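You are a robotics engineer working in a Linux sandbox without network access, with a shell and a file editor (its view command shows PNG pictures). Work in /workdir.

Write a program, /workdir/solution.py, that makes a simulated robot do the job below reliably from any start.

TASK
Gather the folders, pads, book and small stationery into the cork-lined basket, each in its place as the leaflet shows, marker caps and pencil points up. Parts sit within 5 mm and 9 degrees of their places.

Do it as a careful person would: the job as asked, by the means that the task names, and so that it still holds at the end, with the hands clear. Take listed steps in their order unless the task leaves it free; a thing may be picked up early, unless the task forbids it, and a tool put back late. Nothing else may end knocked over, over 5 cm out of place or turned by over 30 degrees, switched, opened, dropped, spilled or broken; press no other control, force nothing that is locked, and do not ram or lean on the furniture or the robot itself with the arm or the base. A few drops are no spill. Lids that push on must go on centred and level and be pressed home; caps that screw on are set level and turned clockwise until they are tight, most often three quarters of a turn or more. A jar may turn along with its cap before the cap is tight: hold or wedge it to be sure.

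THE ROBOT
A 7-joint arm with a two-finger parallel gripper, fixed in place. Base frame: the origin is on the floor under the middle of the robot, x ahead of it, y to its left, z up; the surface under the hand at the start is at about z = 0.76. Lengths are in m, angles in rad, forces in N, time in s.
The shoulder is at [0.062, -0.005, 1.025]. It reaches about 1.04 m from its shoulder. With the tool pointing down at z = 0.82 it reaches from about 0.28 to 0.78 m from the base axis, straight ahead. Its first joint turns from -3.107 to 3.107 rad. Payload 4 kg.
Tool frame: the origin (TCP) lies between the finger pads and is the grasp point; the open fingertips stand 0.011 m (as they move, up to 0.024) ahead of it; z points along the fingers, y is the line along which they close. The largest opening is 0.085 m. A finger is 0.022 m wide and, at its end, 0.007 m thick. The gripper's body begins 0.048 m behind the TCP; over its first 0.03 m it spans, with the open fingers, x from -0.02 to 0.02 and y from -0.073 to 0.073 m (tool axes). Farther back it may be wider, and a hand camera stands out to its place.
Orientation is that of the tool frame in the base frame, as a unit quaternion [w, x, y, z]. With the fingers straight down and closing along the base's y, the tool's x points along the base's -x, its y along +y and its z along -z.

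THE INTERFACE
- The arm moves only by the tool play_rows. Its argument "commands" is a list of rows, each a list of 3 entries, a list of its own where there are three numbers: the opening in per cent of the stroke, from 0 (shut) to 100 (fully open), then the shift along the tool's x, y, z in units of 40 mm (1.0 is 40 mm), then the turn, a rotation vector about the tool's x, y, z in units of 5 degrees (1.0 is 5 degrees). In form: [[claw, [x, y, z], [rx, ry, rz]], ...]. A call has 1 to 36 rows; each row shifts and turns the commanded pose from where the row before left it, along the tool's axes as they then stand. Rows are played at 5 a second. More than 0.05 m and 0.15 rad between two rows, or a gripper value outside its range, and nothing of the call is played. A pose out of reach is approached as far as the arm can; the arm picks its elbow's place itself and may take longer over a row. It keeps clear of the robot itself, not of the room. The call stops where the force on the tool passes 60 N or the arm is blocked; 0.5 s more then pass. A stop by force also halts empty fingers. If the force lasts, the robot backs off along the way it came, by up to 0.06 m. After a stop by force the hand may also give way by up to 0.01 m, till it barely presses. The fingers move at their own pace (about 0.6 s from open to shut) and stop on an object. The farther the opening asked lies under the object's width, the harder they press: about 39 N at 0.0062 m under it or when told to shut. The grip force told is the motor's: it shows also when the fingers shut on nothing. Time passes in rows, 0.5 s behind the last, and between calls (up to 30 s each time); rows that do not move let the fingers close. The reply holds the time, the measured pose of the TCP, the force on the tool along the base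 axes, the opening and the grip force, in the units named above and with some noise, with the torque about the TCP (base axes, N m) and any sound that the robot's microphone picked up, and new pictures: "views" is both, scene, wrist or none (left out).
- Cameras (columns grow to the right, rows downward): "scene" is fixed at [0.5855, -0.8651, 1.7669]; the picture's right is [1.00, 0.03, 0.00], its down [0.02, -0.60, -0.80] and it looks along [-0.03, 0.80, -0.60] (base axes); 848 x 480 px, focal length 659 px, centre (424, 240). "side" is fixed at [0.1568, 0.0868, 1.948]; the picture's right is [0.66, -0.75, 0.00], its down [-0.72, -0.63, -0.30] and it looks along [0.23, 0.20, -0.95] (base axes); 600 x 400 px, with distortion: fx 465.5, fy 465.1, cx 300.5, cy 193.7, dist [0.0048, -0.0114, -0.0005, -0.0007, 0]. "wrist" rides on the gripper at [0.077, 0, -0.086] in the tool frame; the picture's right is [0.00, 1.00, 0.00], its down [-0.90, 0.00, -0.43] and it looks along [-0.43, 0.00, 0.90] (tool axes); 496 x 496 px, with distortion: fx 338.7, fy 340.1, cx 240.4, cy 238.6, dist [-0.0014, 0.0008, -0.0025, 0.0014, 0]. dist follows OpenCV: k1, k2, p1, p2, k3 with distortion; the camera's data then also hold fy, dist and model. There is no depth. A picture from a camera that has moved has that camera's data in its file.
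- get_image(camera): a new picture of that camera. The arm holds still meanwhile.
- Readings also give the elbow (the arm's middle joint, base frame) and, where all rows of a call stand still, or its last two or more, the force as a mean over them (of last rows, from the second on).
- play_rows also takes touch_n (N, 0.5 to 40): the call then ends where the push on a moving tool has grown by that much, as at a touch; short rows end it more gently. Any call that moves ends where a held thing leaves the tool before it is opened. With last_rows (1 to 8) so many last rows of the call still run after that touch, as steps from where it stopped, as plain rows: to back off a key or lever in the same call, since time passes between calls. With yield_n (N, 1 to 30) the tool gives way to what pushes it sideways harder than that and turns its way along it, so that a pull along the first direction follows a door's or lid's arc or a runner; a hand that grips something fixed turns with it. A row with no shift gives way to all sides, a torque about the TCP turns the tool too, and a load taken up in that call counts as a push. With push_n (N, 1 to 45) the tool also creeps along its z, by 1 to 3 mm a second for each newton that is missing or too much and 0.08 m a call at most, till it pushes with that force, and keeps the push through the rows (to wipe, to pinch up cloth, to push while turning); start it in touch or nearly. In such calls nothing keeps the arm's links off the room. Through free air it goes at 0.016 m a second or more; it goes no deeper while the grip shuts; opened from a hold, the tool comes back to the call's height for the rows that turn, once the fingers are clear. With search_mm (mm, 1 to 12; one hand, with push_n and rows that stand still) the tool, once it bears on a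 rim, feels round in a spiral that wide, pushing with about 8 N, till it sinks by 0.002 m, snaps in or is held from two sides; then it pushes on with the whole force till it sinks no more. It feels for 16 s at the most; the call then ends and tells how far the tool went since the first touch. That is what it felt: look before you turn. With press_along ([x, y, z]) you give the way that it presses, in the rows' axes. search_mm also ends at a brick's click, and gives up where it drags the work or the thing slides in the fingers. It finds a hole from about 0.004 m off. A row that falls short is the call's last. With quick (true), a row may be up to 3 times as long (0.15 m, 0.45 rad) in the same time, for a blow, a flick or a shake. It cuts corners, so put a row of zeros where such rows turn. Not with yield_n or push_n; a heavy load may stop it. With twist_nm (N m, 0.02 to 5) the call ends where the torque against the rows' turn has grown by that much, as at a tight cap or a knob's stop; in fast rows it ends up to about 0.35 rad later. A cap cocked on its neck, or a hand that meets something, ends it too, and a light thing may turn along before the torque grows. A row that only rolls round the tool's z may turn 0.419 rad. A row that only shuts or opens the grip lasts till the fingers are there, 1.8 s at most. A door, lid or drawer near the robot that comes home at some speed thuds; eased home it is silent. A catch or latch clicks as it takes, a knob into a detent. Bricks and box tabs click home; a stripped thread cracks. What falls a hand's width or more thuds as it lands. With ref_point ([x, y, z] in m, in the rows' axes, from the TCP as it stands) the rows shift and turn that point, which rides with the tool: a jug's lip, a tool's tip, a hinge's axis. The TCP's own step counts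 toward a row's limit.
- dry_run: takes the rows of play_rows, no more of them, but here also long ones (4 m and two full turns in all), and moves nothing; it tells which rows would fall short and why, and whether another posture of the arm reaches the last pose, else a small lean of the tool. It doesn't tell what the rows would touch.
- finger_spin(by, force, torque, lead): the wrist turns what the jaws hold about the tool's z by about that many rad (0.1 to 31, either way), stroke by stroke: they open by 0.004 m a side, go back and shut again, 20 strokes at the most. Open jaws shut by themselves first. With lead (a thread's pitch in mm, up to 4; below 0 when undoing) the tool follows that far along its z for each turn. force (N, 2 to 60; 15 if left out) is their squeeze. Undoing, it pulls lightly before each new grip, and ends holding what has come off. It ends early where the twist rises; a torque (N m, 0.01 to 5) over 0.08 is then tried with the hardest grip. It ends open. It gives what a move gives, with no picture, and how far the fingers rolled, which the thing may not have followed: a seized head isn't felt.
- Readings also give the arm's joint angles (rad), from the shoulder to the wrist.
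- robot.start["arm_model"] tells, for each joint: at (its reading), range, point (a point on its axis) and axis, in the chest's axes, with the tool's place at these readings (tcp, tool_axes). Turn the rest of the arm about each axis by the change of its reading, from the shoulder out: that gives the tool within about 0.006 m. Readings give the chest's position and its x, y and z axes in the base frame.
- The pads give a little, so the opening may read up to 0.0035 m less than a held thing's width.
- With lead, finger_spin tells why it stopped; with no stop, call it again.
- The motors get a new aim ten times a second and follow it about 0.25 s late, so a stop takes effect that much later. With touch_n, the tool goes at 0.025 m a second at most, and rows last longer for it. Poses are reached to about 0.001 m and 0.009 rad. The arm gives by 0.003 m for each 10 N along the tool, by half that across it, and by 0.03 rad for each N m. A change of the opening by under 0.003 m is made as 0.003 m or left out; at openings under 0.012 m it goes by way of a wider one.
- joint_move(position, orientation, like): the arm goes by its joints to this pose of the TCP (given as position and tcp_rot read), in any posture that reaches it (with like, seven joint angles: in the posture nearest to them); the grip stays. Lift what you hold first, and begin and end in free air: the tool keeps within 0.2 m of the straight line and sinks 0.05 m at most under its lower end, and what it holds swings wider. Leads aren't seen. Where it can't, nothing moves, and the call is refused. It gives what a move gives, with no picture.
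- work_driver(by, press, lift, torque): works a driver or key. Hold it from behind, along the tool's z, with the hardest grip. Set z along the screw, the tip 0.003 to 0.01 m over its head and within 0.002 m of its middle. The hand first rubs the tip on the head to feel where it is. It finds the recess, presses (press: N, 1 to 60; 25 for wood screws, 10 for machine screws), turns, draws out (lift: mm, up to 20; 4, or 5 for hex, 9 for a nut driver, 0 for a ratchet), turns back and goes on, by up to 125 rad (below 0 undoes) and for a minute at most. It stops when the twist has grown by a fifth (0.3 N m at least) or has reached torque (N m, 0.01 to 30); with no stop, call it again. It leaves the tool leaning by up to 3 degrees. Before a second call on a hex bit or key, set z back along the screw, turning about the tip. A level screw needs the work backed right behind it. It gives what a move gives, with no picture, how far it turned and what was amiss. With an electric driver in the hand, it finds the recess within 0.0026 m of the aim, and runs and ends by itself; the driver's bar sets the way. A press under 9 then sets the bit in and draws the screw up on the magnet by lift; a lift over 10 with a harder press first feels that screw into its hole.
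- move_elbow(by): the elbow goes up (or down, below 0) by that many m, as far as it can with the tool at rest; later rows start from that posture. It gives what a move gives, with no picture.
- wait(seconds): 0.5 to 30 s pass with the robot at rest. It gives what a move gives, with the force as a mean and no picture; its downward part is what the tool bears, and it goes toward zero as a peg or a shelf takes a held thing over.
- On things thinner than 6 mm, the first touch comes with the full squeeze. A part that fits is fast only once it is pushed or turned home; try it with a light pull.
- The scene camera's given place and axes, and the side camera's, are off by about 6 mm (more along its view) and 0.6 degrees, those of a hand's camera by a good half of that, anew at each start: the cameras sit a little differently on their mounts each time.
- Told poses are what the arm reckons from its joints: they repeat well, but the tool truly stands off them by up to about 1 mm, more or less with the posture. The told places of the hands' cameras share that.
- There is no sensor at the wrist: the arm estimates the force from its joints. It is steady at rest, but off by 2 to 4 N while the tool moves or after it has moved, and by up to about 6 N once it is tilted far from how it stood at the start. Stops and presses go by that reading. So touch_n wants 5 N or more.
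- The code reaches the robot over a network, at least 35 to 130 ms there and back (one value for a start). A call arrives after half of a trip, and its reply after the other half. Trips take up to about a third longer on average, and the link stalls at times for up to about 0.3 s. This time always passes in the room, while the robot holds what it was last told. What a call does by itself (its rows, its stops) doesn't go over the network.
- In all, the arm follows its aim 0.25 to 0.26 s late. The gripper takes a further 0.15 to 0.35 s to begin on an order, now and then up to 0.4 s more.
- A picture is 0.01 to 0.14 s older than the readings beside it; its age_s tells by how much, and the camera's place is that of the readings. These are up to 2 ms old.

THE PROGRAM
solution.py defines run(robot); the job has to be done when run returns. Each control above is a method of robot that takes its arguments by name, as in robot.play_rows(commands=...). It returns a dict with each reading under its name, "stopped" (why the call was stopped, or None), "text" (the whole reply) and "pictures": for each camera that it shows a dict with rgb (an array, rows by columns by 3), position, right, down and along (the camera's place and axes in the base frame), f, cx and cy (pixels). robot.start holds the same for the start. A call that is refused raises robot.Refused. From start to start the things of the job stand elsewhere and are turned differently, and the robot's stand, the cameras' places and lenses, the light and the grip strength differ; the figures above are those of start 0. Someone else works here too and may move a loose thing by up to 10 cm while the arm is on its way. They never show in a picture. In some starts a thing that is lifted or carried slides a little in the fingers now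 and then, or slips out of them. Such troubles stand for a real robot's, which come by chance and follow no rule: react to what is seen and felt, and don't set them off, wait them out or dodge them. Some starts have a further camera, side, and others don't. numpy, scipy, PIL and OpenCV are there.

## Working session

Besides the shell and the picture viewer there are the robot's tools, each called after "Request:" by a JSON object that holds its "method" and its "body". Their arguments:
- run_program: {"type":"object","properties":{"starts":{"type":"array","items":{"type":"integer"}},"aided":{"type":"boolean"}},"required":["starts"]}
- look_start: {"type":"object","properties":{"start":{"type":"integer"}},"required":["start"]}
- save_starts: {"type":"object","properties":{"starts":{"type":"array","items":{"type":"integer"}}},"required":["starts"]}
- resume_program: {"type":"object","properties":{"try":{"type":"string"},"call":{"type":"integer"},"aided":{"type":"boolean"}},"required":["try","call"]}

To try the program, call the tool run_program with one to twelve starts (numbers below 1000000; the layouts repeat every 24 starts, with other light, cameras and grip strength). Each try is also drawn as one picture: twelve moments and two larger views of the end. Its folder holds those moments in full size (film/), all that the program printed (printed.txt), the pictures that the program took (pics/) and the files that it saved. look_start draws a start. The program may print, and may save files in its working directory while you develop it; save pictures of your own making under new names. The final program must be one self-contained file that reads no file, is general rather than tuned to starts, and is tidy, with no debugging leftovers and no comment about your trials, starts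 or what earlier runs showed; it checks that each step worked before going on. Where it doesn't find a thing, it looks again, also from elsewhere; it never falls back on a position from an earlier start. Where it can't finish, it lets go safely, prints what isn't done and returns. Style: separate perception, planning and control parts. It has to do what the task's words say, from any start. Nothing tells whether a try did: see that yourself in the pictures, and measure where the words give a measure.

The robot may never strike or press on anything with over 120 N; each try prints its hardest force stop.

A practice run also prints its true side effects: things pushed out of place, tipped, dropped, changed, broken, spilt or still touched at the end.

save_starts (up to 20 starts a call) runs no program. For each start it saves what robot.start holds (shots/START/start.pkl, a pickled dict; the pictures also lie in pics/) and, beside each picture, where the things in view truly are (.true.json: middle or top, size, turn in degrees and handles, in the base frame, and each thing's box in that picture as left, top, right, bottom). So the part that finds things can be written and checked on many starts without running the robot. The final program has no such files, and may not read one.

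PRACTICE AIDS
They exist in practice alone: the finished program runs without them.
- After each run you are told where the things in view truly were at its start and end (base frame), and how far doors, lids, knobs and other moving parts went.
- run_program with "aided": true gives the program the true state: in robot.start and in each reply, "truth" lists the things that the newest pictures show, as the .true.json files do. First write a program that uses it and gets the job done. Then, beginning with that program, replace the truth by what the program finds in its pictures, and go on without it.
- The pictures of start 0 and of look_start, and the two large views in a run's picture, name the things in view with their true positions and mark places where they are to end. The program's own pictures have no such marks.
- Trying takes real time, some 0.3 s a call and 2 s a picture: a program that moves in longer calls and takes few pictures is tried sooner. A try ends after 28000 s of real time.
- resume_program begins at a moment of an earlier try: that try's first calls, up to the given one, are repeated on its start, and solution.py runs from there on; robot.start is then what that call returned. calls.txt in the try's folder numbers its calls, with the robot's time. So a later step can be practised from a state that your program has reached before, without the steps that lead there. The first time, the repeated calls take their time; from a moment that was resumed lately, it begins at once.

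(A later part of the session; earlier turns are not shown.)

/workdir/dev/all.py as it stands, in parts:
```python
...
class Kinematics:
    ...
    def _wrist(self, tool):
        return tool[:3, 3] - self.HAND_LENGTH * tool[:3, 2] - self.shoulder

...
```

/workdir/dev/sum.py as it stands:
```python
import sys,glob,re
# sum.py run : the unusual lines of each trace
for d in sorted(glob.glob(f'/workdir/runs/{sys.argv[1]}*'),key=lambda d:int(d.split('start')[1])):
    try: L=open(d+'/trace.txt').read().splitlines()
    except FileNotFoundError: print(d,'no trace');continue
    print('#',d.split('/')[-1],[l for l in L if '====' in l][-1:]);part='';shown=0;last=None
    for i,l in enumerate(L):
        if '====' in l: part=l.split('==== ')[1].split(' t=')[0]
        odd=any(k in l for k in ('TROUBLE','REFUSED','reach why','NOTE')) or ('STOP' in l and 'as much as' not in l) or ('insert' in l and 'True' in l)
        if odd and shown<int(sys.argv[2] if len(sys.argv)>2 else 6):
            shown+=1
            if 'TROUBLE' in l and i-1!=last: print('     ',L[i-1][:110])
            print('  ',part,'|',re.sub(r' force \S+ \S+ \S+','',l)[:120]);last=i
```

Request:
{"method": "run_program", "body": {"starts": [105,104,77,120,121,122,123,124,126,127,130,131], "aided": true}}

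```text
start 105: the program ran to its end; ended at 1235 s after 520 calls; force stops 0; side effects: none; picture: runs/022_start105/film.png
truly, at the start (base frame, m): manila folder middle [0.169, 0.637, 0.878], turned 44.0 degrees; payroll folder middle [0.14, 0.667, 0.878], turned 44.0 degrees; steno pad middle [0.259, 0.659, 0.872], turned 44.0 degrees; steno pad middle [0.172, 0.518, 0.872], turned 44.0 degrees; spiral notebook middle [0.288, 0.629, 0.862], turned 44.0 degrees; spiral notebook middle [0.143, 0.549, 0.862], turned 44.0 degrees; paperback book middle [0.302, 0.585, 0.852], turned 44.0 degrees; battery pack middle [0.194, 0.481, 0.82], turned 44.0 degrees; pencil middle [0.669, 0.215, 0.779], turned -45.0 degrees; pencil middle [0.725, 0.159, 0.779], turned -45.0 degrees; flip chart marker middle [0.698, 0.186, 0.783], turned -45.0 degrees; flip chart marker middle [0.754, 0.13, 0.783], turned -45.0 degrees; flip chart marker middle [0.641, 0.243, 0.783], turned -45.0 degrees; stapler middle [0.543, 0.146, 0.774], turned 143.0 degrees; stapler middle [0.278, 0.322, 0.774], turned -67.0 degrees; wall charger middle [0.828, 0.093, 0.79], turned -179.0 degrees
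truly, at the end (base frame, m): manila folder middle [0.519, 0.476, 0.88], turned -45.0 degrees; payroll folder middle [0.499, 0.46, 0.88], turned -45.0 degrees; steno pad middle [0.427, 0.496, 0.875], turned -45.0 degrees; steno pad middle [0.538, 0.385, 0.875], turned -45.0 degrees; spiral notebook middle [0.407, 0.478, 0.865], turned -45.0 degrees; spiral notebook middle [0.518, 0.365, 0.865], turned -45.0 degrees; paperback book middle [0.373, 0.468, 0.86], turned -45.0 degrees; battery pack middle [0.448, 0.389, 0.843], turned -45.0 degrees; pencil middle [0.509, 0.329, 0.86], turned 13.0 degrees; pencil middle [0.538, 0.299, 0.86], turned 13.0 degrees; flip chart marker middle [0.461, 0.322, 0.846], turned -76.0 degrees; flip chart marker middle [0.487, 0.297, 0.846], turned 54.0 degrees; flip chart marker middle [0.513, 0.272, 0.846], turned 30.0 degrees; stapler middle [0.331, 0.443, 0.821], turned -45.0 degrees; stapler middle [0.403, 0.373, 0.821], turned -45.0 degrees; wall charger middle [0.283, 0.431, 0.83], turned 135.0 degrees

start 104: the program ran to its end; ended at 1344 s after 587 calls; force stops 0; side effects: none; picture: runs/022_start104/film.png
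truly, at the start (base frame, m): manila folder middle [0.21, 0.66, 0.878], turned 42.0 degrees; payroll folder middle [0.182, 0.691, 0.878], turned 42.0 degrees; steno pad middle [0.3, 0.68, 0.872], turned 42.0 degrees; steno pad middle [0.21, 0.541, 0.872], turned 42.0 degrees; spiral notebook middle [0.328, 0.649, 0.862], turned 42.0 degrees; spiral notebook middle [0.182, 0.572, 0.862], turned 42.0 degrees; paperback book middle [0.342, 0.605, 0.852], turned 42.0 degrees; battery pack middle [0.231, 0.503, 0.82], turned 42.0 degrees; pencil middle [0.672, 0.14, 0.779], turned -55.0 degrees; pencil middle [0.719, 0.075, 0.779], turned -55.0 degrees; flip chart marker middle [0.696, 0.106, 0.783], turned -55.0 degrees; flip chart marker middle [0.742, 0.041, 0.783], turned -55.0 degrees; flip chart marker middle [0.65, 0.172, 0.783], turned -55.0 degrees; stapler middle [0.445, 0.15, 0.774], turned 116.0 degrees; stapler middle [0.234, 0.34, 0.774], turned -92.0 degrees; wall charger middle [0.61, -0.045, 0.79], turned 151.0 degrees
truly, at the end (base frame, m): manila folder middle [0.554, 0.441, 0.88], turned -45.0 degrees; payroll folder middle [0.536, 0.423, 0.88], turned -45.0 degrees; steno pad middle [0.461, 0.462, 0.875], turned -45.0 degrees; steno pad middle [0.573, 0.351, 0.875], turned -45.0 degrees; spiral notebook middle [0.442, 0.441, 0.865], turned -44.0 degrees; spiral notebook middle [0.553, 0.331, 0.865], turned -45.0 degrees; paperback book middle [0.408, 0.431, 0.86], turned -45.0 degrees; battery pack middle [0.482, 0.354, 0.843], turned -45.0 degrees; pencil middle [0.544, 0.294, 0.86], turned -16.0 degrees; pencil middle [0.572, 0.266, 0.86], turned -14.0 degrees; flip chart marker middle [0.496, 0.287, 0.846], turned -85.0 degrees; flip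 chart marker middle [0.521, 0.262, 0.846], turned -3.0 degrees; flip chart marker middle [0.547, 0.236, 0.846], turned 15.0 degrees; stapler middle [0.368, 0.411, 0.821], turned -45.0 degrees; stapler middle [0.439, 0.337, 0.821], turned -45.0 degrees; wall charger middle [0.319, 0.396, 0.83], turned -45.0 degrees

start 77: the program ran to its end; ended at 1446 s after 605 calls; force stops 0; side effects: none; picture: runs/022_start77/film.png
truly, at the start (base frame, m): manila folder middle [0.511, 0.256, 0.878], turned -1.0 degrees; payroll folder middle [0.511, 0.298, 0.878], turned -1.0 degrees; steno pad middle [0.59, 0.209, 0.872], turned -1.0 degrees; steno pad middle [0.429, 0.169, 0.872], turned -1.0 degrees; spiral notebook middle [0.589, 0.167, 0.862], turned -1.0 degrees; spiral notebook middle [0.43, 0.211, 0.862], turned -1.0 degrees; paperback book middle [0.568, 0.125, 0.852], turned -1.0 degrees; battery pack middle [0.418, 0.128, 0.82], turned -1.0 degrees; pencil middle [0.535, -0.445, 0.779], turned -90.0 degrees; pencil middle [0.534, -0.525, 0.779], turned -90.0 degrees; flip chart marker middle [0.535, -0.486, 0.783], turned -90.0 degrees; flip chart marker middle [0.534, -0.566, 0.783], turned -90.0 degrees; flip chart marker middle [0.535, -0.406, 0.783], turned -90.0 degrees; stapler middle [0.308, -0.229, 0.774], turned -177.0 degrees; stapler middle [0.292, 0.071, 0.774], turned 80.0 degrees; wall charger middle [0.29, -0.505, 0.79], turned -43.0 degrees
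truly, at the end (base frame, m): manila folder middle [0.602, -0.13, 0.88], turned -90.0 degrees; payroll folder middle [0.579, -0.131, 0.88], turned -90.0 degrees; steno pad middle [0.552, -0.049, 0.875], turned -90.0 degrees; steno pad middle [0.553, -0.209, 0.875], turned -89.0 degrees; spiral notebook middle [0.524, -0.05, 0.865], turned -90.0 degrees; spiral notebook middle [0.525, -0.209, 0.865], turned -90.0 degrees; paperback book middle [0.494, -0.033, 0.86], turned -90.0 degrees; battery pack middle [0.494, -0.142, 0.843], turned -90.0 degrees; pencil middle [0.495, -0.225, 0.861], turned -74.0 degrees; pencil middle [0.493, -0.267, 0.86], turned -56.0 degrees; flip chart marker middle [0.454, -0.197, 0.846], turned -25.0 degrees; flip chart marker middle [0.455, -0.234, 0.846], turned -31.0 degrees; flip chart marker middle [0.455, -0.271, 0.846], turned -30.0 degrees; stapler middle [0.447, -0.02, 0.821], turned -90.0 degrees; stapler middle [0.449, -0.121, 0.821], turned -90.0 degrees; wall charger middle [0.405, 0.004, 0.83], turned 89.0 degrees

start 120: the program ran to its end; ended at 1528 s after 644 calls; force stops 0; side effects: none; picture: runs/022_start120/film.png
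truly, at the start (base frame, m): manila folder middle [0.132, 0.612, 0.878], turned 41.0 degrees; payroll folder middle [0.105, 0.644, 0.878], turned 41.0 degrees; steno pad middle [0.222, 0.63, 0.872], turned 41.0 degrees; steno pad middle [0.129, 0.493, 0.872], turned 41.0 degrees; spiral notebook middle [0.25, 0.598, 0.862], turned 41.0 degrees; spiral notebook middle [0.101, 0.525, 0.862], turned 41.0 degrees; paperback book middle [0.262, 0.553, 0.852], turned 41.0 degrees; battery pack middle [0.148, 0.455, 0.82], turned 41.0 degrees; pencil middle [0.667, 0.14, 0.779], turned -44.0 degrees; pencil middle [0.725, 0.085, 0.779], turned -44.0 degrees; flip chart marker middle [0.696, 0.112, 0.783], turned -44.0 degrees; flip chart marker middle [0.754, 0.056, 0.783], turned -44.0 degrees; flip chart marker middle [0.639, 0.168, 0.783], turned -44.0 degrees; stapler middle [0.348, 0.142, 0.774], turned -173.0 degrees; stapler middle [0.164, 0.324, 0.774], turned 23.0 degrees; wall charger middle [0.431, 0.102, 0.79], turned 33.0 degrees
truly, at the end (base frame, m): manila folder middle [0.519, 0.405, 0.88], turned -45.0 degrees; payroll folder middle [0.504, 0.389, 0.881], turned -45.0 degrees; steno pad middle [0.426, 0.424, 0.875], turned -45.0 degrees; steno pad middle [0.54, 0.312, 0.875], turned -45.0 degrees; spiral notebook middle [0.405, 0.408, 0.865], turned -45.0 degrees; spiral notebook middle [0.522, 0.292, 0.865], turned -45.0 degrees; paperback book middle [0.372, 0.396, 0.86], turned -45.0 degrees; battery pack middle [0.45, 0.32, 0.843], turned -46.0 degrees; pencil middle [0.508, 0.258, 0.86], turned -17.0 degrees; pencil middle [0.537, 0.228, 0.86], turned -30.0 degrees; flip chart marker middle [0.462, 0.252, 0.846], turned -86.0 degrees;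 flip chart marker middle [0.488, 0.226, 0.846], turned 3.0 degrees; flip chart marker middle [0.514, 0.2, 0.846], turned 15.0 degrees; stapler middle [0.332, 0.372, 0.821], turned -45.0 degrees; stapler middle [0.404, 0.302, 0.821], turned -45.0 degrees; wall charger middle [0.284, 0.36, 0.83], turned -45.0 degrees

start 121: the program ran to its end; ended at 1180 s after 507 calls; force stops 0; side effects: none; picture: runs/022_start121/film.png
truly, at the start (base frame, m): manila folder middle [0.528, 0.376, 0.878], turned -23.0 degrees; payroll folder middle [0.544, 0.415, 0.878], turned -23.0 degrees; steno pad middle [0.584, 0.303, 0.872], turned -23.0 degrees; steno pad middle [0.42, 0.327, 0.872], turned -23.0 degrees; spiral notebook middle [0.568, 0.265, 0.862], turned -23.0 degrees; spiral notebook middle [0.437, 0.365, 0.862], turned -23.0 degrees; paperback book middle [0.533, 0.234, 0.852], turned -23.0 degrees; battery pack middle [0.395, 0.292, 0.82], turned -23.0 degrees; pencil middle [0.491, -0.322, 0.779], turned -76.0 degrees; pencil middle [0.511, -0.4, 0.779], turned -76.0 degrees; flip chart marker middle [0.501, -0.362, 0.783], turned -76.0 degrees; flip chart marker middle [0.521, -0.439, 0.783], turned -76.0 degrees; flip chart marker middle [0.482, -0.284, 0.783], turned -76.0 degrees; stapler middle [0.302, -0.144, 0.774], turned -148.0 degrees; stapler middle [0.328, 0.042, 0.774], turned -102.0 degrees; wall charger middle [0.285, -0.283, 0.79], turned 24.0 degrees
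truly, at the end (base frame, m): manila folder middle [0.602, -0.028, 0.88], turned -90.0 degrees; payroll folder middle [0.579, -0.03, 0.88], turned -90.0 degrees; steno pad middle [0.553, 0.051, 0.875], turned -90.0 degrees; steno pad middle [0.553, -0.109, 0.875], turned -90.0 degrees; spiral notebook middle [0.526, 0.048, 0.865], turned -90.0 degrees; spiral notebook middle [0.525, -0.108, 0.865], turned -90.0 degrees; paperback book middle [0.494, 0.067, 0.86], turned -90.0 degrees; battery pack middle [0.493, -0.042, 0.843], turned -90.0 degrees; pencil middle [0.492, -0.129, 0.86], turned -31.0 degrees; pencil middle [0.492, -0.169, 0.86], turned -29.0 degrees; flip chart marker middle [0.454, -0.098, 0.846], turned -16.0 degrees; flip chart marker middle [0.455, -0.134, 0.846], turned -15.0 degrees; flip chart marker middle [0.455, -0.171, 0.846], turned -15.0 degrees; stapler middle [0.447, 0.08, 0.821], turned -90.0 degrees; stapler middle [0.449, -0.02, 0.821], turned -91.0 degrees; wall charger middle [0.406, 0.104, 0.83], turned 90.0 degrees

start 122: the program ran to its end; ended at 1400 s after 584 calls; force stops 0; side effects: none; picture: runs/022_start122/film.png
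truly, at the start (base frame, m): manila folder middle [0.164, 0.581, 0.878], turned 53.0 degrees; payroll folder middle [0.13, 0.607, 0.878], turned 53.0 degrees; steno pad middle [0.249, 0.617, 0.872], turned 53.0 degrees; steno pad middle [0.185, 0.464, 0.872], turned 53.0 degrees; spiral notebook middle [0.282, 0.591, 0.862], turned 53.0 degrees; spiral notebook middle [0.152, 0.49, 0.862], turned 53.0 degrees; paperback book middle [0.303, 0.55, 0.852], turned 53.0 degrees; battery pack middle [0.212, 0.431, 0.82], turned 53.0 degrees; pencil middle [0.672, 0.127, 0.779], turned -46.0 degrees; pencil middle [0.728, 0.07, 0.779], turned -46.0 degrees; flip chart marker middle [0.7, 0.098, 0.783], turned -46.0 degrees; flip chart marker middle [0.756, 0.041, 0.783], turned -46.0 degrees; flip chart marker middle [0.644, 0.155, 0.783], turned -46.0 degrees; stapler middle [0.396, 0.098, 0.774], turned 158.0 degrees; stapler middle [0.249, 0.249, 0.774], turned -106.0 degrees; wall charger middle [0.79, -0.027, 0.79], turned -13.0 degrees
truly, at the end (base frame, m): manila folder middle [0.519, 0.404, 0.88], turned -45.0 degrees; payroll folder middle [0.502, 0.387, 0.88], turned -45.0 degrees; steno pad middle [0.425, 0.426, 0.875], turned -45.0 degrees; steno pad middle [0.538, 0.315, 0.875], turned -45.0 degrees; spiral notebook middle [0.407, 0.404, 0.865], turned -45.0 degrees; spiral notebook middle [0.518, 0.294, 0.865], turned -45.0 degrees; paperback book middle [0.373, 0.396, 0.86], turned -45.0 degrees; battery pack middle [0.45, 0.32, 0.843], turned -45.0 degrees; pencil middle [0.508, 0.257, 0.86], turned -16.0 degrees; pencil middle [0.537, 0.23, 0.86], turned -15.0 degrees; flip chart marker middle [0.461, 0.253, 0.846], turned -85.0 degrees; flip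 chart marker middle [0.486, 0.227, 0.846], turned 1.0 degrees; flip chart marker middle [0.514, 0.2, 0.846], turned 31.0 degrees; stapler middle [0.331, 0.372, 0.821], turned -45.0 degrees; stapler middle [0.402, 0.303, 0.821], turned -45.0 degrees; wall charger middle [0.283, 0.361, 0.83], turned -45.0 degrees

start 123: the program ran to its end; ended at 1534 s after 613 calls; force stops 0; side effects: none; picture: runs/022_start123/film.png
truly, at the start (base frame, m): manila folder middle [0.269, 0.634, 0.878], turned 53.0 degrees; payroll folder middle [0.235, 0.659, 0.878], turned 53.0 degrees; steno pad middle [0.353, 0.671, 0.872], turned 53.0 degrees; steno pad middle [0.291, 0.517, 0.872], turned 53.0 degrees; spiral notebook middle [0.387, 0.645, 0.862], turned 53.0 degrees; spiral notebook middle [0.258, 0.542, 0.862], turned 53.0 degrees; paperback book middle [0.408, 0.605, 0.852], turned 53.0 degrees; battery pack middle [0.319, 0.484, 0.82], turned 53.0 degrees; pencil middle [0.7, 0.095, 0.779], turned -42.0 degrees; pencil middle [0.76, 0.042, 0.779], turned -42.0 degrees; flip chart marker middle [0.731, 0.068, 0.783], turned -42.0 degrees; flip chart marker middle [0.79, 0.014, 0.783], turned -42.0 degrees; flip chart marker middle [0.671, 0.121, 0.783], turned -42.0 degrees; stapler middle [0.442, 0.061, 0.774], turned 65.0 degrees; stapler middle [0.341, 0.205, 0.774], turned -32.0 degrees; wall charger middle [0.698, -0.163, 0.79], turned 3.0 degrees
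truly, at the end (base frame, m): manila folder middle [0.555, 0.37, 0.88], turned -45.0 degrees; payroll folder middle [0.537, 0.352, 0.88], turned -45.0 degrees; steno pad middle [0.462, 0.388, 0.875], turned -45.0 degrees; steno pad middle [0.573, 0.278, 0.875], turned -45.0 degrees; spiral notebook middle [0.443, 0.37, 0.865], turned -45.0 degrees; spiral notebook middle [0.556, 0.259, 0.865], turned -45.0 degrees; paperback book middle [0.408, 0.362, 0.86], turned -45.0 degrees; battery pack middle [0.486, 0.285, 0.843], turned -45.0 degrees; pencil middle [0.546, 0.223, 0.86], turned -14.0 degrees; pencil middle [0.574, 0.194, 0.861], turned -1.0 degrees; flip chart marker middle [0.498, 0.216, 0.846], turned 37.0 degrees; flip chart marker middle [0.524, 0.19, 0.846], turned -14.0 degrees; flip chart marker middle [0.55, 0.166, 0.846], turned 14.0 degrees; stapler middle [0.366, 0.338, 0.821], turned -45.0 degrees; stapler middle [0.437, 0.268, 0.821], turned -45.0 degrees; wall charger middle [0.319, 0.325, 0.83], turned -45.0 degrees

start 124: the program ran to its end; ended at 1650 s after 717 calls; force stops 0; side effects: none; picture: runs/022_start124/film.png
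truly, at the start (base frame, m): manila folder middle [0.51, 0.337, 0.878], turned -2.0 degrees; payroll folder middle [0.512, 0.379, 0.878], turned -2.0 degrees; steno pad middle [0.588, 0.288, 0.872], turned -2.0 degrees; steno pad middle [0.426, 0.253, 0.872], turned -2.0 degrees; spiral notebook middle [0.586, 0.246, 0.862], turned -2.0 degrees; spiral notebook middle [0.428, 0.295, 0.862], turned -2.0 degrees; paperback book middle [0.565, 0.205, 0.852], turned -2.0 degrees; battery pack middle [0.415, 0.211, 0.82], turned -2.0 degrees; pencil middle [0.514, -0.317, 0.779], turned -89.0 degrees; pencil middle [0.515, -0.397, 0.779], turned -89.0 degrees; flip chart marker middle [0.515, -0.358, 0.783], turned -89.0 degrees; flip chart marker middle [0.516, -0.438, 0.783], turned -89.0 degrees; flip chart marker middle [0.513, -0.278, 0.783], turned -89.0 degrees; stapler middle [0.306, -0.163, 0.774], turned -103.0 degrees; stapler middle [0.319, 0.089, 0.774], turned 43.0 degrees; wall charger middle [0.373, -0.273, 0.79], turned -58.0 degrees
truly, at the end (base frame, m): manila folder middle [0.603, -0.031, 0.88], turned -90.0 degrees; payroll folder middle [0.579, -0.031, 0.88], turned -90.0 degrees; steno pad middle [0.553, 0.052, 0.875], turned -90.0 degrees; steno pad middle [0.552, -0.108, 0.875], turned -90.0 degrees; spiral notebook middle [0.526, 0.048, 0.865], turned -90.0 degrees; spiral notebook middle [0.525, -0.107, 0.865], turned -90.0 degrees; paperback book middle [0.494, 0.067, 0.86], turned -90.0 degrees; battery pack middle [0.492, -0.043, 0.843], turned -90.0 degrees; pencil middle [0.493, -0.127, 0.86], turned -17.0 degrees; pencil middle [0.492, -0.17, 0.86], turned -21.0 degrees; flip chart marker middle [0.454, -0.098, 0.846], turned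 -15.0 degrees; flip chart marker middle [0.453, -0.135, 0.846], turned -14.0 degrees; flip chart marker middle [0.454, -0.17, 0.846], turned -16.0 degrees; stapler middle [0.447, 0.079, 0.821], turned -90.0 degrees; stapler middle [0.448, -0.022, 0.821], turned -90.0 degrees; wall charger middle [0.406, 0.104, 0.83], turned -90.0 degrees

start 126: the program ran to its end; ended at 1388 s after 599 calls; force stops 0; side effects: none; picture: runs/022_start126/film.png
truly, at the start (base frame, m): manila folder middle [0.215, 0.572, 0.878], turned 34.0 degrees; payroll folder middle [0.191, 0.607, 0.878], turned 34.0 degrees; steno pad middle [0.307, 0.579, 0.872], turned 34.0 degrees; steno pad middle [0.198, 0.454, 0.872], turned 34.0 degrees; spiral notebook middle [0.33, 0.544, 0.862], turned 34.0 degrees; spiral notebook middle [0.175, 0.489, 0.862], turned 34.0 degrees; paperback book middle [0.337, 0.499, 0.852], turned 34.0 degrees; battery pack middle [0.213, 0.414, 0.82], turned 34.0 degrees; pencil middle [0.667, 0.103, 0.779], turned -48.0 degrees; pencil middle [0.721, 0.044, 0.779], turned -48.0 degrees; flip chart marker middle [0.694, 0.073, 0.783], turned -48.0 degrees; flip chart marker middle [0.748, 0.014, 0.783], turned -48.0 degrees; flip chart marker middle [0.64, 0.132, 0.783], turned -48.0 degrees; stapler middle [0.467, 0.054, 0.774], turned -16.0 degrees; stapler middle [0.278, 0.233, 0.774], turned -132.0 degrees; wall charger middle [0.629, -0.111, 0.79], turned -74.0 degrees
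truly, at the end (base frame, m): manila folder middle [0.554, 0.368, 0.88], turned -45.0 degrees; payroll folder middle [0.536, 0.353, 0.88], turned -45.0 degrees; steno pad middle [0.464, 0.39, 0.875], turned -45.0 degrees; steno pad middle [0.574, 0.276, 0.875], turned -45.0 degrees; spiral notebook middle [0.442, 0.371, 0.865], turned -45.0 degrees; spiral notebook middle [0.554, 0.261, 0.865], turned -45.0 degrees; paperback book middle [0.408, 0.361, 0.86], turned -45.0 degrees; battery pack middle [0.485, 0.284, 0.843], turned -45.0 degrees; pencil middle [0.545, 0.221, 0.86], turned 3.0 degrees; pencil middle [0.574, 0.193, 0.86], turned -2.0 degrees; flip chart marker middle [0.497, 0.216, 0.846], turned 39.0 degrees; flip chart marker middle [0.523, 0.192, 0.846], turned 55.0 degrees; flip chart marker middle [0.549, 0.165, 0.846], turned -16.0 degrees; stapler middle [0.366, 0.338, 0.821], turned -45.0 degrees; stapler middle [0.437, 0.268, 0.821], turned -45.0 degrees; wall charger middle [0.318, 0.325, 0.83], turned -45.0 degrees

start 127: the program ran to its end; ended at 1206 s after 516 calls; force stops 0; side effects: none; picture: runs/022_start127/film.png
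truly, at the start (base frame, m): manila folder middle [0.539, 0.407, 0.878], turned -14.0 degrees; payroll folder middle [0.549, 0.447, 0.878], turned -14.0 degrees; steno pad middle [0.606, 0.343, 0.872], turned -14.0 degrees; steno pad middle [0.44, 0.341, 0.872], turned -14.0 degrees; spiral notebook middle [0.596, 0.302, 0.862], turned -14.0 degrees; spiral notebook middle [0.45, 0.382, 0.862], turned -14.0 degrees; paperback book middle [0.566, 0.267, 0.852], turned -14.0 degrees; battery pack middle [0.421, 0.303, 0.82], turned -14.0 degrees; pencil middle [0.522, -0.272, 0.779], turned -90.0 degrees; pencil middle [0.522, -0.352, 0.779], turned -90.0 degrees; flip chart marker middle [0.522, -0.313, 0.783], turned -90.0 degrees; flip chart marker middle [0.522, -0.393, 0.783], turned -90.0 degrees; flip chart marker middle [0.522, -0.233, 0.783], turned -90.0 degrees; stapler middle [0.313, -0.112, 0.774], turned 122.0 degrees; stapler middle [0.313, 0.156, 0.774], turned -177.0 degrees; wall charger middle [0.386, -0.314, 0.79], turned 130.0 degrees
truly, at the end (base frame, m): manila folder middle [0.603, 0.02, 0.88], turned -90.0 degrees; payroll folder middle [0.579, 0.021, 0.88], turned -90.0 degrees; steno pad middle [0.552, 0.1, 0.875], turned -90.0 degrees; steno pad middle [0.553, -0.06, 0.875], turned -90.0 degrees; spiral notebook middle [0.525, 0.097, 0.865], turned -90.0 degrees; spiral notebook middle [0.526, -0.058, 0.865], turned -90.0 degrees; paperback book middle [0.495, 0.117, 0.86], turned -90.0 degrees; battery pack middle [0.493, 0.008, 0.843], turned -89.0 degrees; pencil middle [0.492, -0.079, 0.86], turned -31.0 degrees; pencil middle [0.491, -0.119, 0.86], turned -30.0 degrees; flip chart marker middle [0.455, -0.047, 0.846], turned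 -16.0 degrees; flip chart marker middle [0.454, -0.084, 0.846], turned -1.0 degrees; flip chart marker middle [0.454, -0.121, 0.846], turned -1.0 degrees; stapler middle [0.448, 0.129, 0.821], turned -90.0 degrees; stapler middle [0.449, 0.028, 0.821], turned -90.0 degrees; wall charger middle [0.405, 0.154, 0.83], turned -91.0 degrees

start 130: the program ran to its end; ended at 1276 s after 526 calls; force stops 0; side effects: none; picture: runs/022_start130/film.png
truly, at the start (base frame, m): manila folder middle [0.589, 0.397, 0.878], turned -6.0 degrees; payroll folder middle [0.593, 0.438, 0.878], turned -6.0 degrees; steno pad middle [0.664, 0.343, 0.872], turned -6.0 degrees; steno pad middle [0.5, 0.318, 0.872], turned -6.0 degrees; spiral notebook middle [0.659, 0.301, 0.862], turned -6.0 degrees; spiral notebook middle [0.504, 0.36, 0.862], turned -6.0 degrees; paperback book middle [0.635, 0.262, 0.852], turned -6.0 degrees; battery pack middle [0.486, 0.277, 0.82], turned -6.0 degrees; pencil middle [0.497, -0.257, 0.779], turned -105.0 degrees; pencil middle [0.477, -0.335, 0.779], turned -105.0 degrees; flip chart marker middle [0.487, -0.297, 0.783], turned -105.0 degrees; flip chart marker middle [0.467, -0.374, 0.783], turned -105.0 degrees; flip chart marker middle [0.507, -0.219, 0.783], turned -105.0 degrees; stapler middle [0.346, -0.221, 0.774], turned 162.0 degrees; stapler middle [0.308, -0.04, 0.774], turned 158.0 degrees; wall charger middle [0.314, 0.236, 0.79], turned 156.0 degrees
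truly, at the end (base frame, m): manila folder middle [0.602, 0.018, 0.88], turned -90.0 degrees; payroll folder middle [0.578, 0.021, 0.88], turned -90.0 degrees; steno pad middle [0.551, 0.099, 0.875], turned -90.0 degrees; steno pad middle [0.553, -0.058, 0.875], turned -90.0 degrees; spiral notebook middle [0.524, 0.098, 0.865], turned -90.0 degrees; spiral notebook middle [0.526, -0.062, 0.865], turned -90.0 degrees; paperback book middle [0.492, 0.118, 0.86], turned -90.0 degrees; battery pack middle [0.492, 0.007, 0.843], turned -90.0 degrees; pencil middle [0.492, -0.079, 0.86], turned -25.0 degrees; pencil middle [0.491, -0.12, 0.86], turned -32.0 degrees; flip chart marker middle [0.454, -0.048, 0.846], turned -14.0 degrees; flip chart marker middle [0.455, -0.085, 0.846], turned -3.0 degrees; flip chart marker middle [0.454, -0.121, 0.846], turned 0.0 degrees; stapler middle [0.447, 0.13, 0.821], turned -90.0 degrees; stapler middle [0.449, 0.03, 0.821], turned -90.0 degrees; wall charger middle [0.405, 0.156, 0.83], turned 90.0 degrees

start 131: the program ran to its end; ended at 1233 s after 507 calls; force stops 0; side effects: none; picture: runs/022_start131/film.png
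truly, at the start (base frame, m): manila folder middle [0.52, 0.443, 0.878], turned -6.0 degrees; payroll folder middle [0.525, 0.485, 0.878], turned -6.0 degrees; steno pad middle [0.595, 0.389, 0.872], turned -6.0 degrees; steno pad middle [0.431, 0.365, 0.872], turned -6.0 degrees; spiral notebook middle [0.59, 0.347, 0.862], turned -6.0 degrees; spiral notebook middle [0.436, 0.407, 0.862], turned -6.0 degrees; paperback book middle [0.565, 0.308, 0.852], turned -6.0 degrees; battery pack middle [0.416, 0.325, 0.82], turned -6.0 degrees; pencil middle [0.527, -0.233, 0.779], turned -93.0 degrees; pencil middle [0.523, -0.313, 0.779], turned -93.0 degrees; flip chart marker middle [0.525, -0.274, 0.783], turned -93.0 degrees; flip chart marker middle [0.521, -0.354, 0.783], turned -93.0 degrees; flip chart marker middle [0.529, -0.194, 0.783], turned -93.0 degrees; stapler middle [0.316, -0.018, 0.774], turned 110.0 degrees; stapler middle [0.305, 0.261, 0.774], turned -87.0 degrees; wall charger middle [0.37, -0.236, 0.79], turned 136.0 degrees
truly, at the end (base frame, m): manila folder middle [0.604, 0.071, 0.88], turned -90.0 degrees; payroll folder middle [0.578, 0.071, 0.88], turned -90.0 degrees; steno pad middle [0.552, 0.147, 0.875], turned -90.0 degrees; steno pad middle [0.552, -0.007, 0.875], turned -90.0 degrees; spiral notebook middle [0.525, 0.151, 0.865], turned -90.0 degrees; spiral notebook middle [0.524, -0.01, 0.865], turned -90.0 degrees; paperback book middle [0.494, 0.17, 0.86], turned -90.0 degrees; battery pack middle [0.494, 0.058, 0.843], turned -88.0 degrees; pencil middle [0.495, -0.027, 0.861], turned -29.0 degrees; pencil middle [0.493, -0.068, 0.86], turned -18.0 degrees; flip chart marker middle [0.454, 0.002, 0.846], turned -14.0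 degrees; flip chart marker middle [0.455, -0.034, 0.846], turned -1.0 degrees; flip chart marker middle [0.455, -0.071, 0.846], turned -5.0 degrees; stapler middle [0.447, 0.178, 0.821], turned -90.0 degrees; stapler middle [0.45, 0.08, 0.821], turned -90.0 degrees; wall charger middle [0.406, 0.205, 0.83], turned -89.0 degrees
```

```bash
cd /workdir && python3 dev/sum.py 022 12 | cut -c1-200 | head -120; cd dev; python3 exact.py 022 | tail -30 | cut -c1-220
```

```text
# 022_start77 [' 602 ==== end t=1440 wall 1626 cpu 70']
   payroll folder |   84 NOTE nudge part manila folder met False at -0.6
   payroll folder |   99 NOTE nudge part manila folder met False at -0.6
   yellow steno pad |  162 NOTE nudge part yellow steno pad met False at -0.7
   review |  573 NOTE nudge part left pencil met False at -1.1
# 022_start104 [' 585 ==== end t=1339 wall 1619 cpu 68']
    |   18 REFUSED why it found no way there; nothing moved
   red notebook |  148 STOP call play_rows why stopped in row 11: the held thing left the tool; the commanded pose is
   red notebook |  148 TROUBLE why it slipped from the fingers
   battery pack |  198 insert aside 0.0 0.0 0.0 sunk 23.4 of 28.2 stopped True
   grey charger |  447 STOP call joint_move why the held thing left the tool; the commanded pose is now the measured o
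   grey charger |  447 TROUBLE why it slipped from the fingers
       455 grey charger sup 0.83 n 67 d 156.1 7.3 11.9 r 33.1 -107.7 -107.9
   grey charger |  455 TROUBLE why there is no way to take it
   staple box |  551 STOP call play_rows why stopped in row 8: the held thing left the tool; the commanded pose is 
   staple box |  551 TROUBLE why it slipped from the fingers
# 022_start105 [' 518 ==== end t=1230 wall 1482 cpu 65']
    |   17 REFUSED why it found no way there; nothing moved
   red notebook |  170 NOTE nudge part red notebook met True at -0.1
   battery pack |  205 insert aside 0.0 0.0 0.0 sunk 23.5 of 28.2 stopped True
# 022_start120 [' 641 ==== end t=1521 wall 1783 cpu 72']
        57 grip width 5.9 want 6.0
   payroll folder |   59 TROUBLE why there is no free way
   payroll folder |   92 NOTE nudge part payroll folder met True at -0.4
   red notebook |  225 NOTE nudge part yellow steno pad met True at -0.1
       547 near sup 0.11 n 95 d -0.0 0.9 -0.1 r -0.0 0.0 -0.6
   pink cube |  548 TROUBLE why it is not where it was
   review |  619 NOTE nudge part left pencil met False at -0.5
# 022_start121 [' 505 ==== end t=1175 wall 1433 cpu 77']
# 022_start122 [' 582 ==== end t=1394 wall 1585 cpu 61']
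   payroll folder |   89 NOTE nudge part payroll folder met True at 0.1
   payroll folder |  105 NOTE nudge part payroll folder met False at 0.1
   red notebook |  201 STOP call play_rows why stopped in row 4: the held thing left the tool; the commanded pose is 
   red notebook |  201 TROUBLE why it slipped from the fingers
   grey charger |  485 STOP call play_rows why stopped in row 6: the held thing left the tool; the commanded pose is 
   grey charger |  485 TROUBLE why it slipped from the fingers
# 022_start123 [' 611 ==== end t=1528 wall 1709 cpu 75']
   black notebook |  139 NOTE nudge part black notebook met True at 0.7
   review |  556 NOTE nudge part right pencil met True at -0.2
   review |  572 NOTE nudge part right pencil met False at -4.2
   review |  587 NOTE nudge part right pencil met False at -0.8
   review |  601 NOTE nudge part right pencil met True at 0.3
   review |  605 TROUBLE why it does not stay upright
# 022_start124 [' 715 ==== end t=1645 wall 1833 cpu 70']
   payroll folder |   81 NOTE nudge part payroll folder met True at -0.6
   payroll folder |   97 NOTE nudge part payroll folder met True at -0.4
   payroll folder |  113 NOTE nudge part payroll folder met True at -0.6
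   payroll folder |  129 NOTE nudge part payroll folder met True at -0.3
   payroll folder |  133 TROUBLE why it does not stay upright
   yellow steno pad |  194 NOTE nudge part payroll folder met True at -0.3
   yellow steno pad |  210 NOTE nudge part payroll folder met True at -0.2
   yellow steno pad |  226 NOTE nudge part payroll folder met True at -0.1
   pink cube |  570 STOP call play_rows why stopped in row 5: the held thing left the tool; the commanded pose is 
   pink cube |  570 TROUBLE why it slipped from the fingers
   staple box |  615 insert aside -0.0 0.0 0.0 sunk -0.4 of 8.2 stopped True
   staple box |  618 insert aside -0.0 2.0 0.0 sunk -0.4 of 8.2 stopped True
# 022_start126 [' 597 ==== end t=1382 wall 1551 cpu 61']
   red notebook |  171 NOTE nudge part red notebook met False at 0.3
       497 near sup 0.04 n 80 d 2.5 -2.6 -0.0 r 0.0 0.0 -2.5
   staple box |  498 TROUBLE why it is not where it was
   review |  539 NOTE nudge part left pencil met True at -0.3
   review |  555 NOTE nudge part left pencil met False at -0.5
   review |  571 NOTE nudge part left pencil met True at -0.3
   review |  587 NOTE nudge part left pencil met True at -0.2
   review |  591 TROUBLE why it does not stay upright
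# 022_start127 [' 514 ==== end t=1201 wall 1374 cpu 59']
   blue steno pad |  101 NOTE nudge part blue steno pad met True at 0.1
# 022_start130 [' 524 ==== end t=1271 wall 1457 cpu 64']
       164 near sup 0.32 n 77 d -0.6 4.0 0.1 r 2.2 -0.0 0.2
   battery pack |  165 TROUBLE why it is not where it was
   review |  508 NOTE nudge part left pencil met False at -1.2
# 022_start131 [' 504 ==== end t=1226 wall 1413 cpu 61']
   battery pack |  175 REFUSED why it found no way there; nothing moved
022_start77 [0.13 0.5 ] est err [-1.8 -0.6] -0.0 left pencil (-3.1 2.8)
022_start104 [0.08 0.6 ] est err [-0.6  0.3] -0.0 
022_start105 [0.03 0.6 ] est err [-0.1 -0.8] -0.0 
022_start120 [0.08 0.55] est err [ 0.  -0.6] 0.0 payroll folder (1.3 3.2)
022_start121 [0.03 0.5 ] est err [-0.  -0.4] -0.0 
022_start122 [0.08 0.55] est err [-0.5  0.1] 0.0 
022_start123 [0.13 0.55] est err [-0.3  0. ] 0.0 
022_start124 [0.03 0.5 ] est err [-0.6 -0.4] -0.0 
022_start126 [0.13 0.55] est err [-1.2 -0.5] -0.0 
022_start127 [-0.02  0.5 ] est err [-0.8  0.2] -0.0 
022_start130 [-0.02  0.5 ] est err [-1.2 -1.1] -0.1 
022_start131 [-0.07  0.5 ] est err [0.  0.7] -0.1 
manila folder      12 mean [ 0.4 -0.3 -0.5] sd [1.1 0.8 0. ] max 2.3
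payroll folder     12 mean [-0.1  0.6 -0.4] sd [1.1 0.9 0.3] max 3.5
blue steno pad     12 mean [-1.3  0.3  0. ] sd [1.3 0.7 0. ] max 3.2
yellow steno pad   12 mean [ 0.5 -0.   0. ] sd [1.5 0.9 0. ] max 3.0
black notebook     12 mean [-1.1  0.  -0.5] sd [1.8 0.8 0. ] max 3.0
red notebook       12 mean [ 0.9 -0.3 -0.5] sd [1.5 0.8 0. ] max 3.0
battery pack       12 mean [-0.1  0.  -0. ] sd [0.6 1.2 0. ] max 2.6
book               12 mean [ 0.7  0.6 -0.5] sd [0.9 0.8 0. ] max 2.2
left pencil        12 mean [-0.4  0.5 -0.3] sd [1.2 1.2 0.4] max 4.2
right pencil       12 mean [ 0.4 -0.1 -0.4] sd [1.1 0.7 0.3] max 2.2
red marker         12 mean [-0.1  0.1 -0. ] sd [0.7 0.5 0. ] max 1.5
green marker       12 mean [-0.8  0.3 -0. ] sd [0.8 0.7 0. ] max 2.0
blue marker        12 mean [-1.1  0.5 -0. ] sd [0.7 0.7 0. ] max 2.3
yellow stapler     12 mean [-1.4 -0.6 -0.5] sd [1.  0.5 0. ] max 2.8
red stapler        12 mean [-1.7 -1.8 -0.5] sd [0.8 1.  0. ] max 3.3
grey charger       12 mean [0.3 0.1 7. ] sd [0.6 0.4 0. ] max 1.2
```

```bash
cd /workdir && cat dev/final.py | head -40; for s in 77 104 105 120 121 122 123 124 126 127 130 131; do echo "== $s"; cat runs/022_start$s/printed.txt | head -5 | cut -c1-200; done; python3 dev/final.py 022 | tail -30 | cut -c1-200
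```

```text
from env import *
# final.py runs: end truth against the seats (basket pose from the program's last estimate), from rec (aided)
for d in sorted(sum([glob.glob(f'/workdir/runs/{a}*') for a in sys.argv[1:]],[]),key=lambda d:int(d.split('start')[1])):
    R=Run(d.split("/")[-1])
    if not R.marks: continue
    n=len(R.log)-1;sc=R.scene(n+1);B=sc.at['basket'];out=[];seen={}
    for c,k,o in R.log[::-1]:
        for p in sc.placed:
            if p in seen: continue
            g=carry(B@p.seat,Z*p.size[2]/2);ts=[t for t in things(o) if np.linalg.norm(np.array(t['centre'])-g)<.018 and abs(t['size'][0]-p.size[0])<.004 or abs(max(t['size'])-p.size[2])<.003 and p.kind=='pen' and np.linalg.norm(np.array(t['centre'])-g)<.018]
            if ts: seen[p]=(B[:3,:3].T@(ts[0]['centre']-g)*1000,ts[0].get('tilt'))
    for p in STEPS:
        if p in seen:
            e,t=seen[p]
            if p.name=='grey charger': e[2]-=9.5
            if np.linalg.norm(e)>3.2 or t>1: out.append('%s (%.0f %.0f %.0f) t%d'%(p.name,*e,t))
        elif p in sc.placed and p.name not in('teal charger','glue stick','pink cube','staple box'): out.append(p.name+' ???')
    print(d.split('/')[-1],len(sc.placed),'; '.join(out))
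== 77
== 104
== 105
== 120
== 121
== 122
== 123
== 124
== 126
== 127
== 130
== 131
022_start77 20 payroll folder (3 1 -0) t0; book (3 2 -0) t0; left pencil (-1 3 1) t3; grey charger (2 1 -2) t0
022_start104 20 
022_start105 20 
022_start120 20 payroll folder (2 4 0) t1
022_start121 20 
022_start122 20 
022_start123 20 
022_start124 20 
022_start126 20 manila folder (3 -1 -0) t0; yellow steno pad (4 2 0) t0
022_start127 20 red notebook (4 -0 -0) t0
022_start130 20 manila folder (3 -0 -0) t0; black notebook (3 2 -0) t0; red notebook (3 0 -0) t0
022_start131 20 left pencil (-1 2 1) t2
```

```bash
cd /workdir && ls runs/022_start124 runs/022_start124/film; ls runs/022_start124/pics | tail -5; grep -n "inspect" runs/022_start124/trace.txt | tail -22 | cut -c1-160
```

```text
runs/022_start124:
calls.txt
film
film.png
pics
printed.txt
rec.pkl
snap.pkl
solution.py
trace.txt

runs/022_start124/film:
00_0s.png
01_56s.png
02_101s.png
03_170s.png
04_272s.png
05_427s.png
06_594s.png
07_825s.png
08_1029s.png
09_1268s.png
10_1407s.png
11_1650s.png
775_wrist.png
777_wrist.json
777_wrist.png
779_wrist.json
779_wrist.png
31:  77 inspect sup 0.90 n 143 part payroll folder lean -0.0 7.5 -0.0
34:  93 inspect sup 0.88 n 148 part payroll folder lean 0.0 -8.8 0.0
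37: 109 inspect sup 0.90 n 145 part payroll folder lean 0.0 7.3 -0.0
40: 125 inspect sup 0.90 n 148 part payroll folder lean -0.0 -10.1 0.0
53: 161 inspect sup 0.91 n 133 part payroll folder lean -0.0 6.5 -0.0
64: 190 inspect sup 0.90 n 122 part payroll folder lean -0.0 6.6 -0.0
67: 206 inspect sup 0.90 n 108 part payroll folder lean 0.0 -10.6 0.0
70: 222 inspect sup 0.90 n 108 part payroll folder lean 0.0 -11.1 0.0
73: 238 inspect sup 0.90 n 119 part payroll folder lean -0.0 1.5 -0.0
117: 331 inspect sup 0.68 n 212 part black notebook lean 0.0 0.2 -0.0
273: 678 inspect sup 0.71 n 62 part right pencil lean -6.7 -1.5 0.0
276: 694 inspect sup 0.63 n 54 part right pencil lean -3.2 -7.2 0.0
279: 711 inspect sup 0.71 n 61 part right pencil lean 1.8 -1.0 -0.0
```

View /workdir/runs/022_start124/film.png

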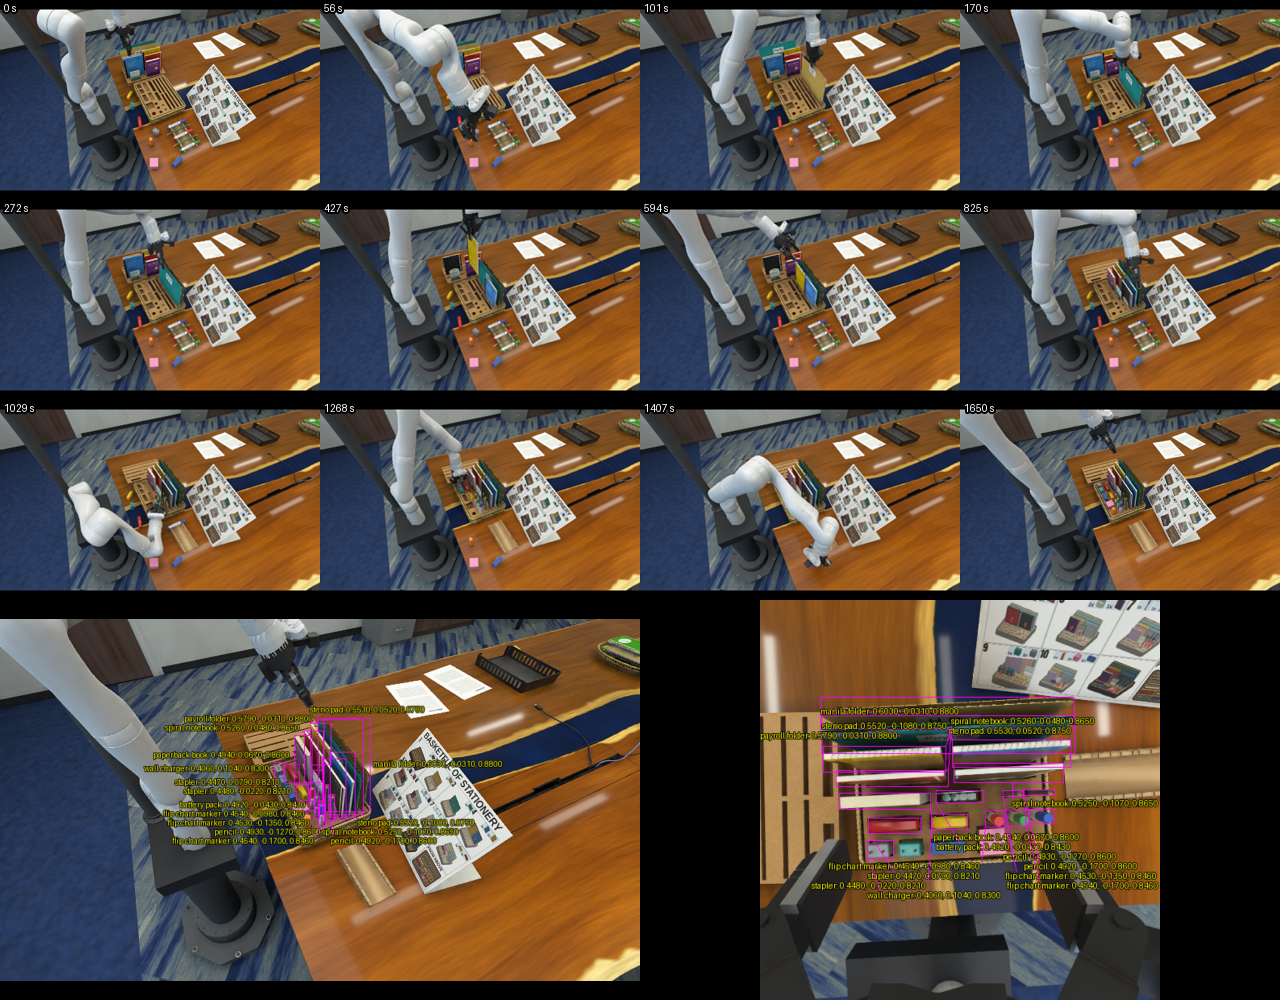

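```bash
cd /workdir && cat > dev/endviews.py <<'EOF'
import sys,glob,cv2,numpy as np
# endviews.py RUN : montage of the last wrist pictures
ims=[]
for d in sorted(glob.glob(f'/workdir/runs/{sys.argv[1]}_*'),key=lambda d:int(d.split('start')[1])):
    ps=sorted(glob.glob(d+'/pics/*_wrist.png'),key=lambda p:int(p.split('/')[-1].split('_')[0]))
    im=cv2.imread(ps[-1-int(sys.argv[2]) if len(sys.argv)>2 else -1])[90:360,50:440]
    im=np.ascontiguousarray(im);cv2.putText(im,d.split('start')[1],(4,20),0,.7,(255,255,255),2);ims.append(im)
while len(ims)%3: ims.append(ims[0]*0)
cv2.imwrite('/workdir/dev/endviews.png',np.vstack([np.hstack(ims[i:i+3]) for i in range(0,len(ims),3)]))
EOF
python3 dev/endviews.py 022
```

```text
(no output)
```

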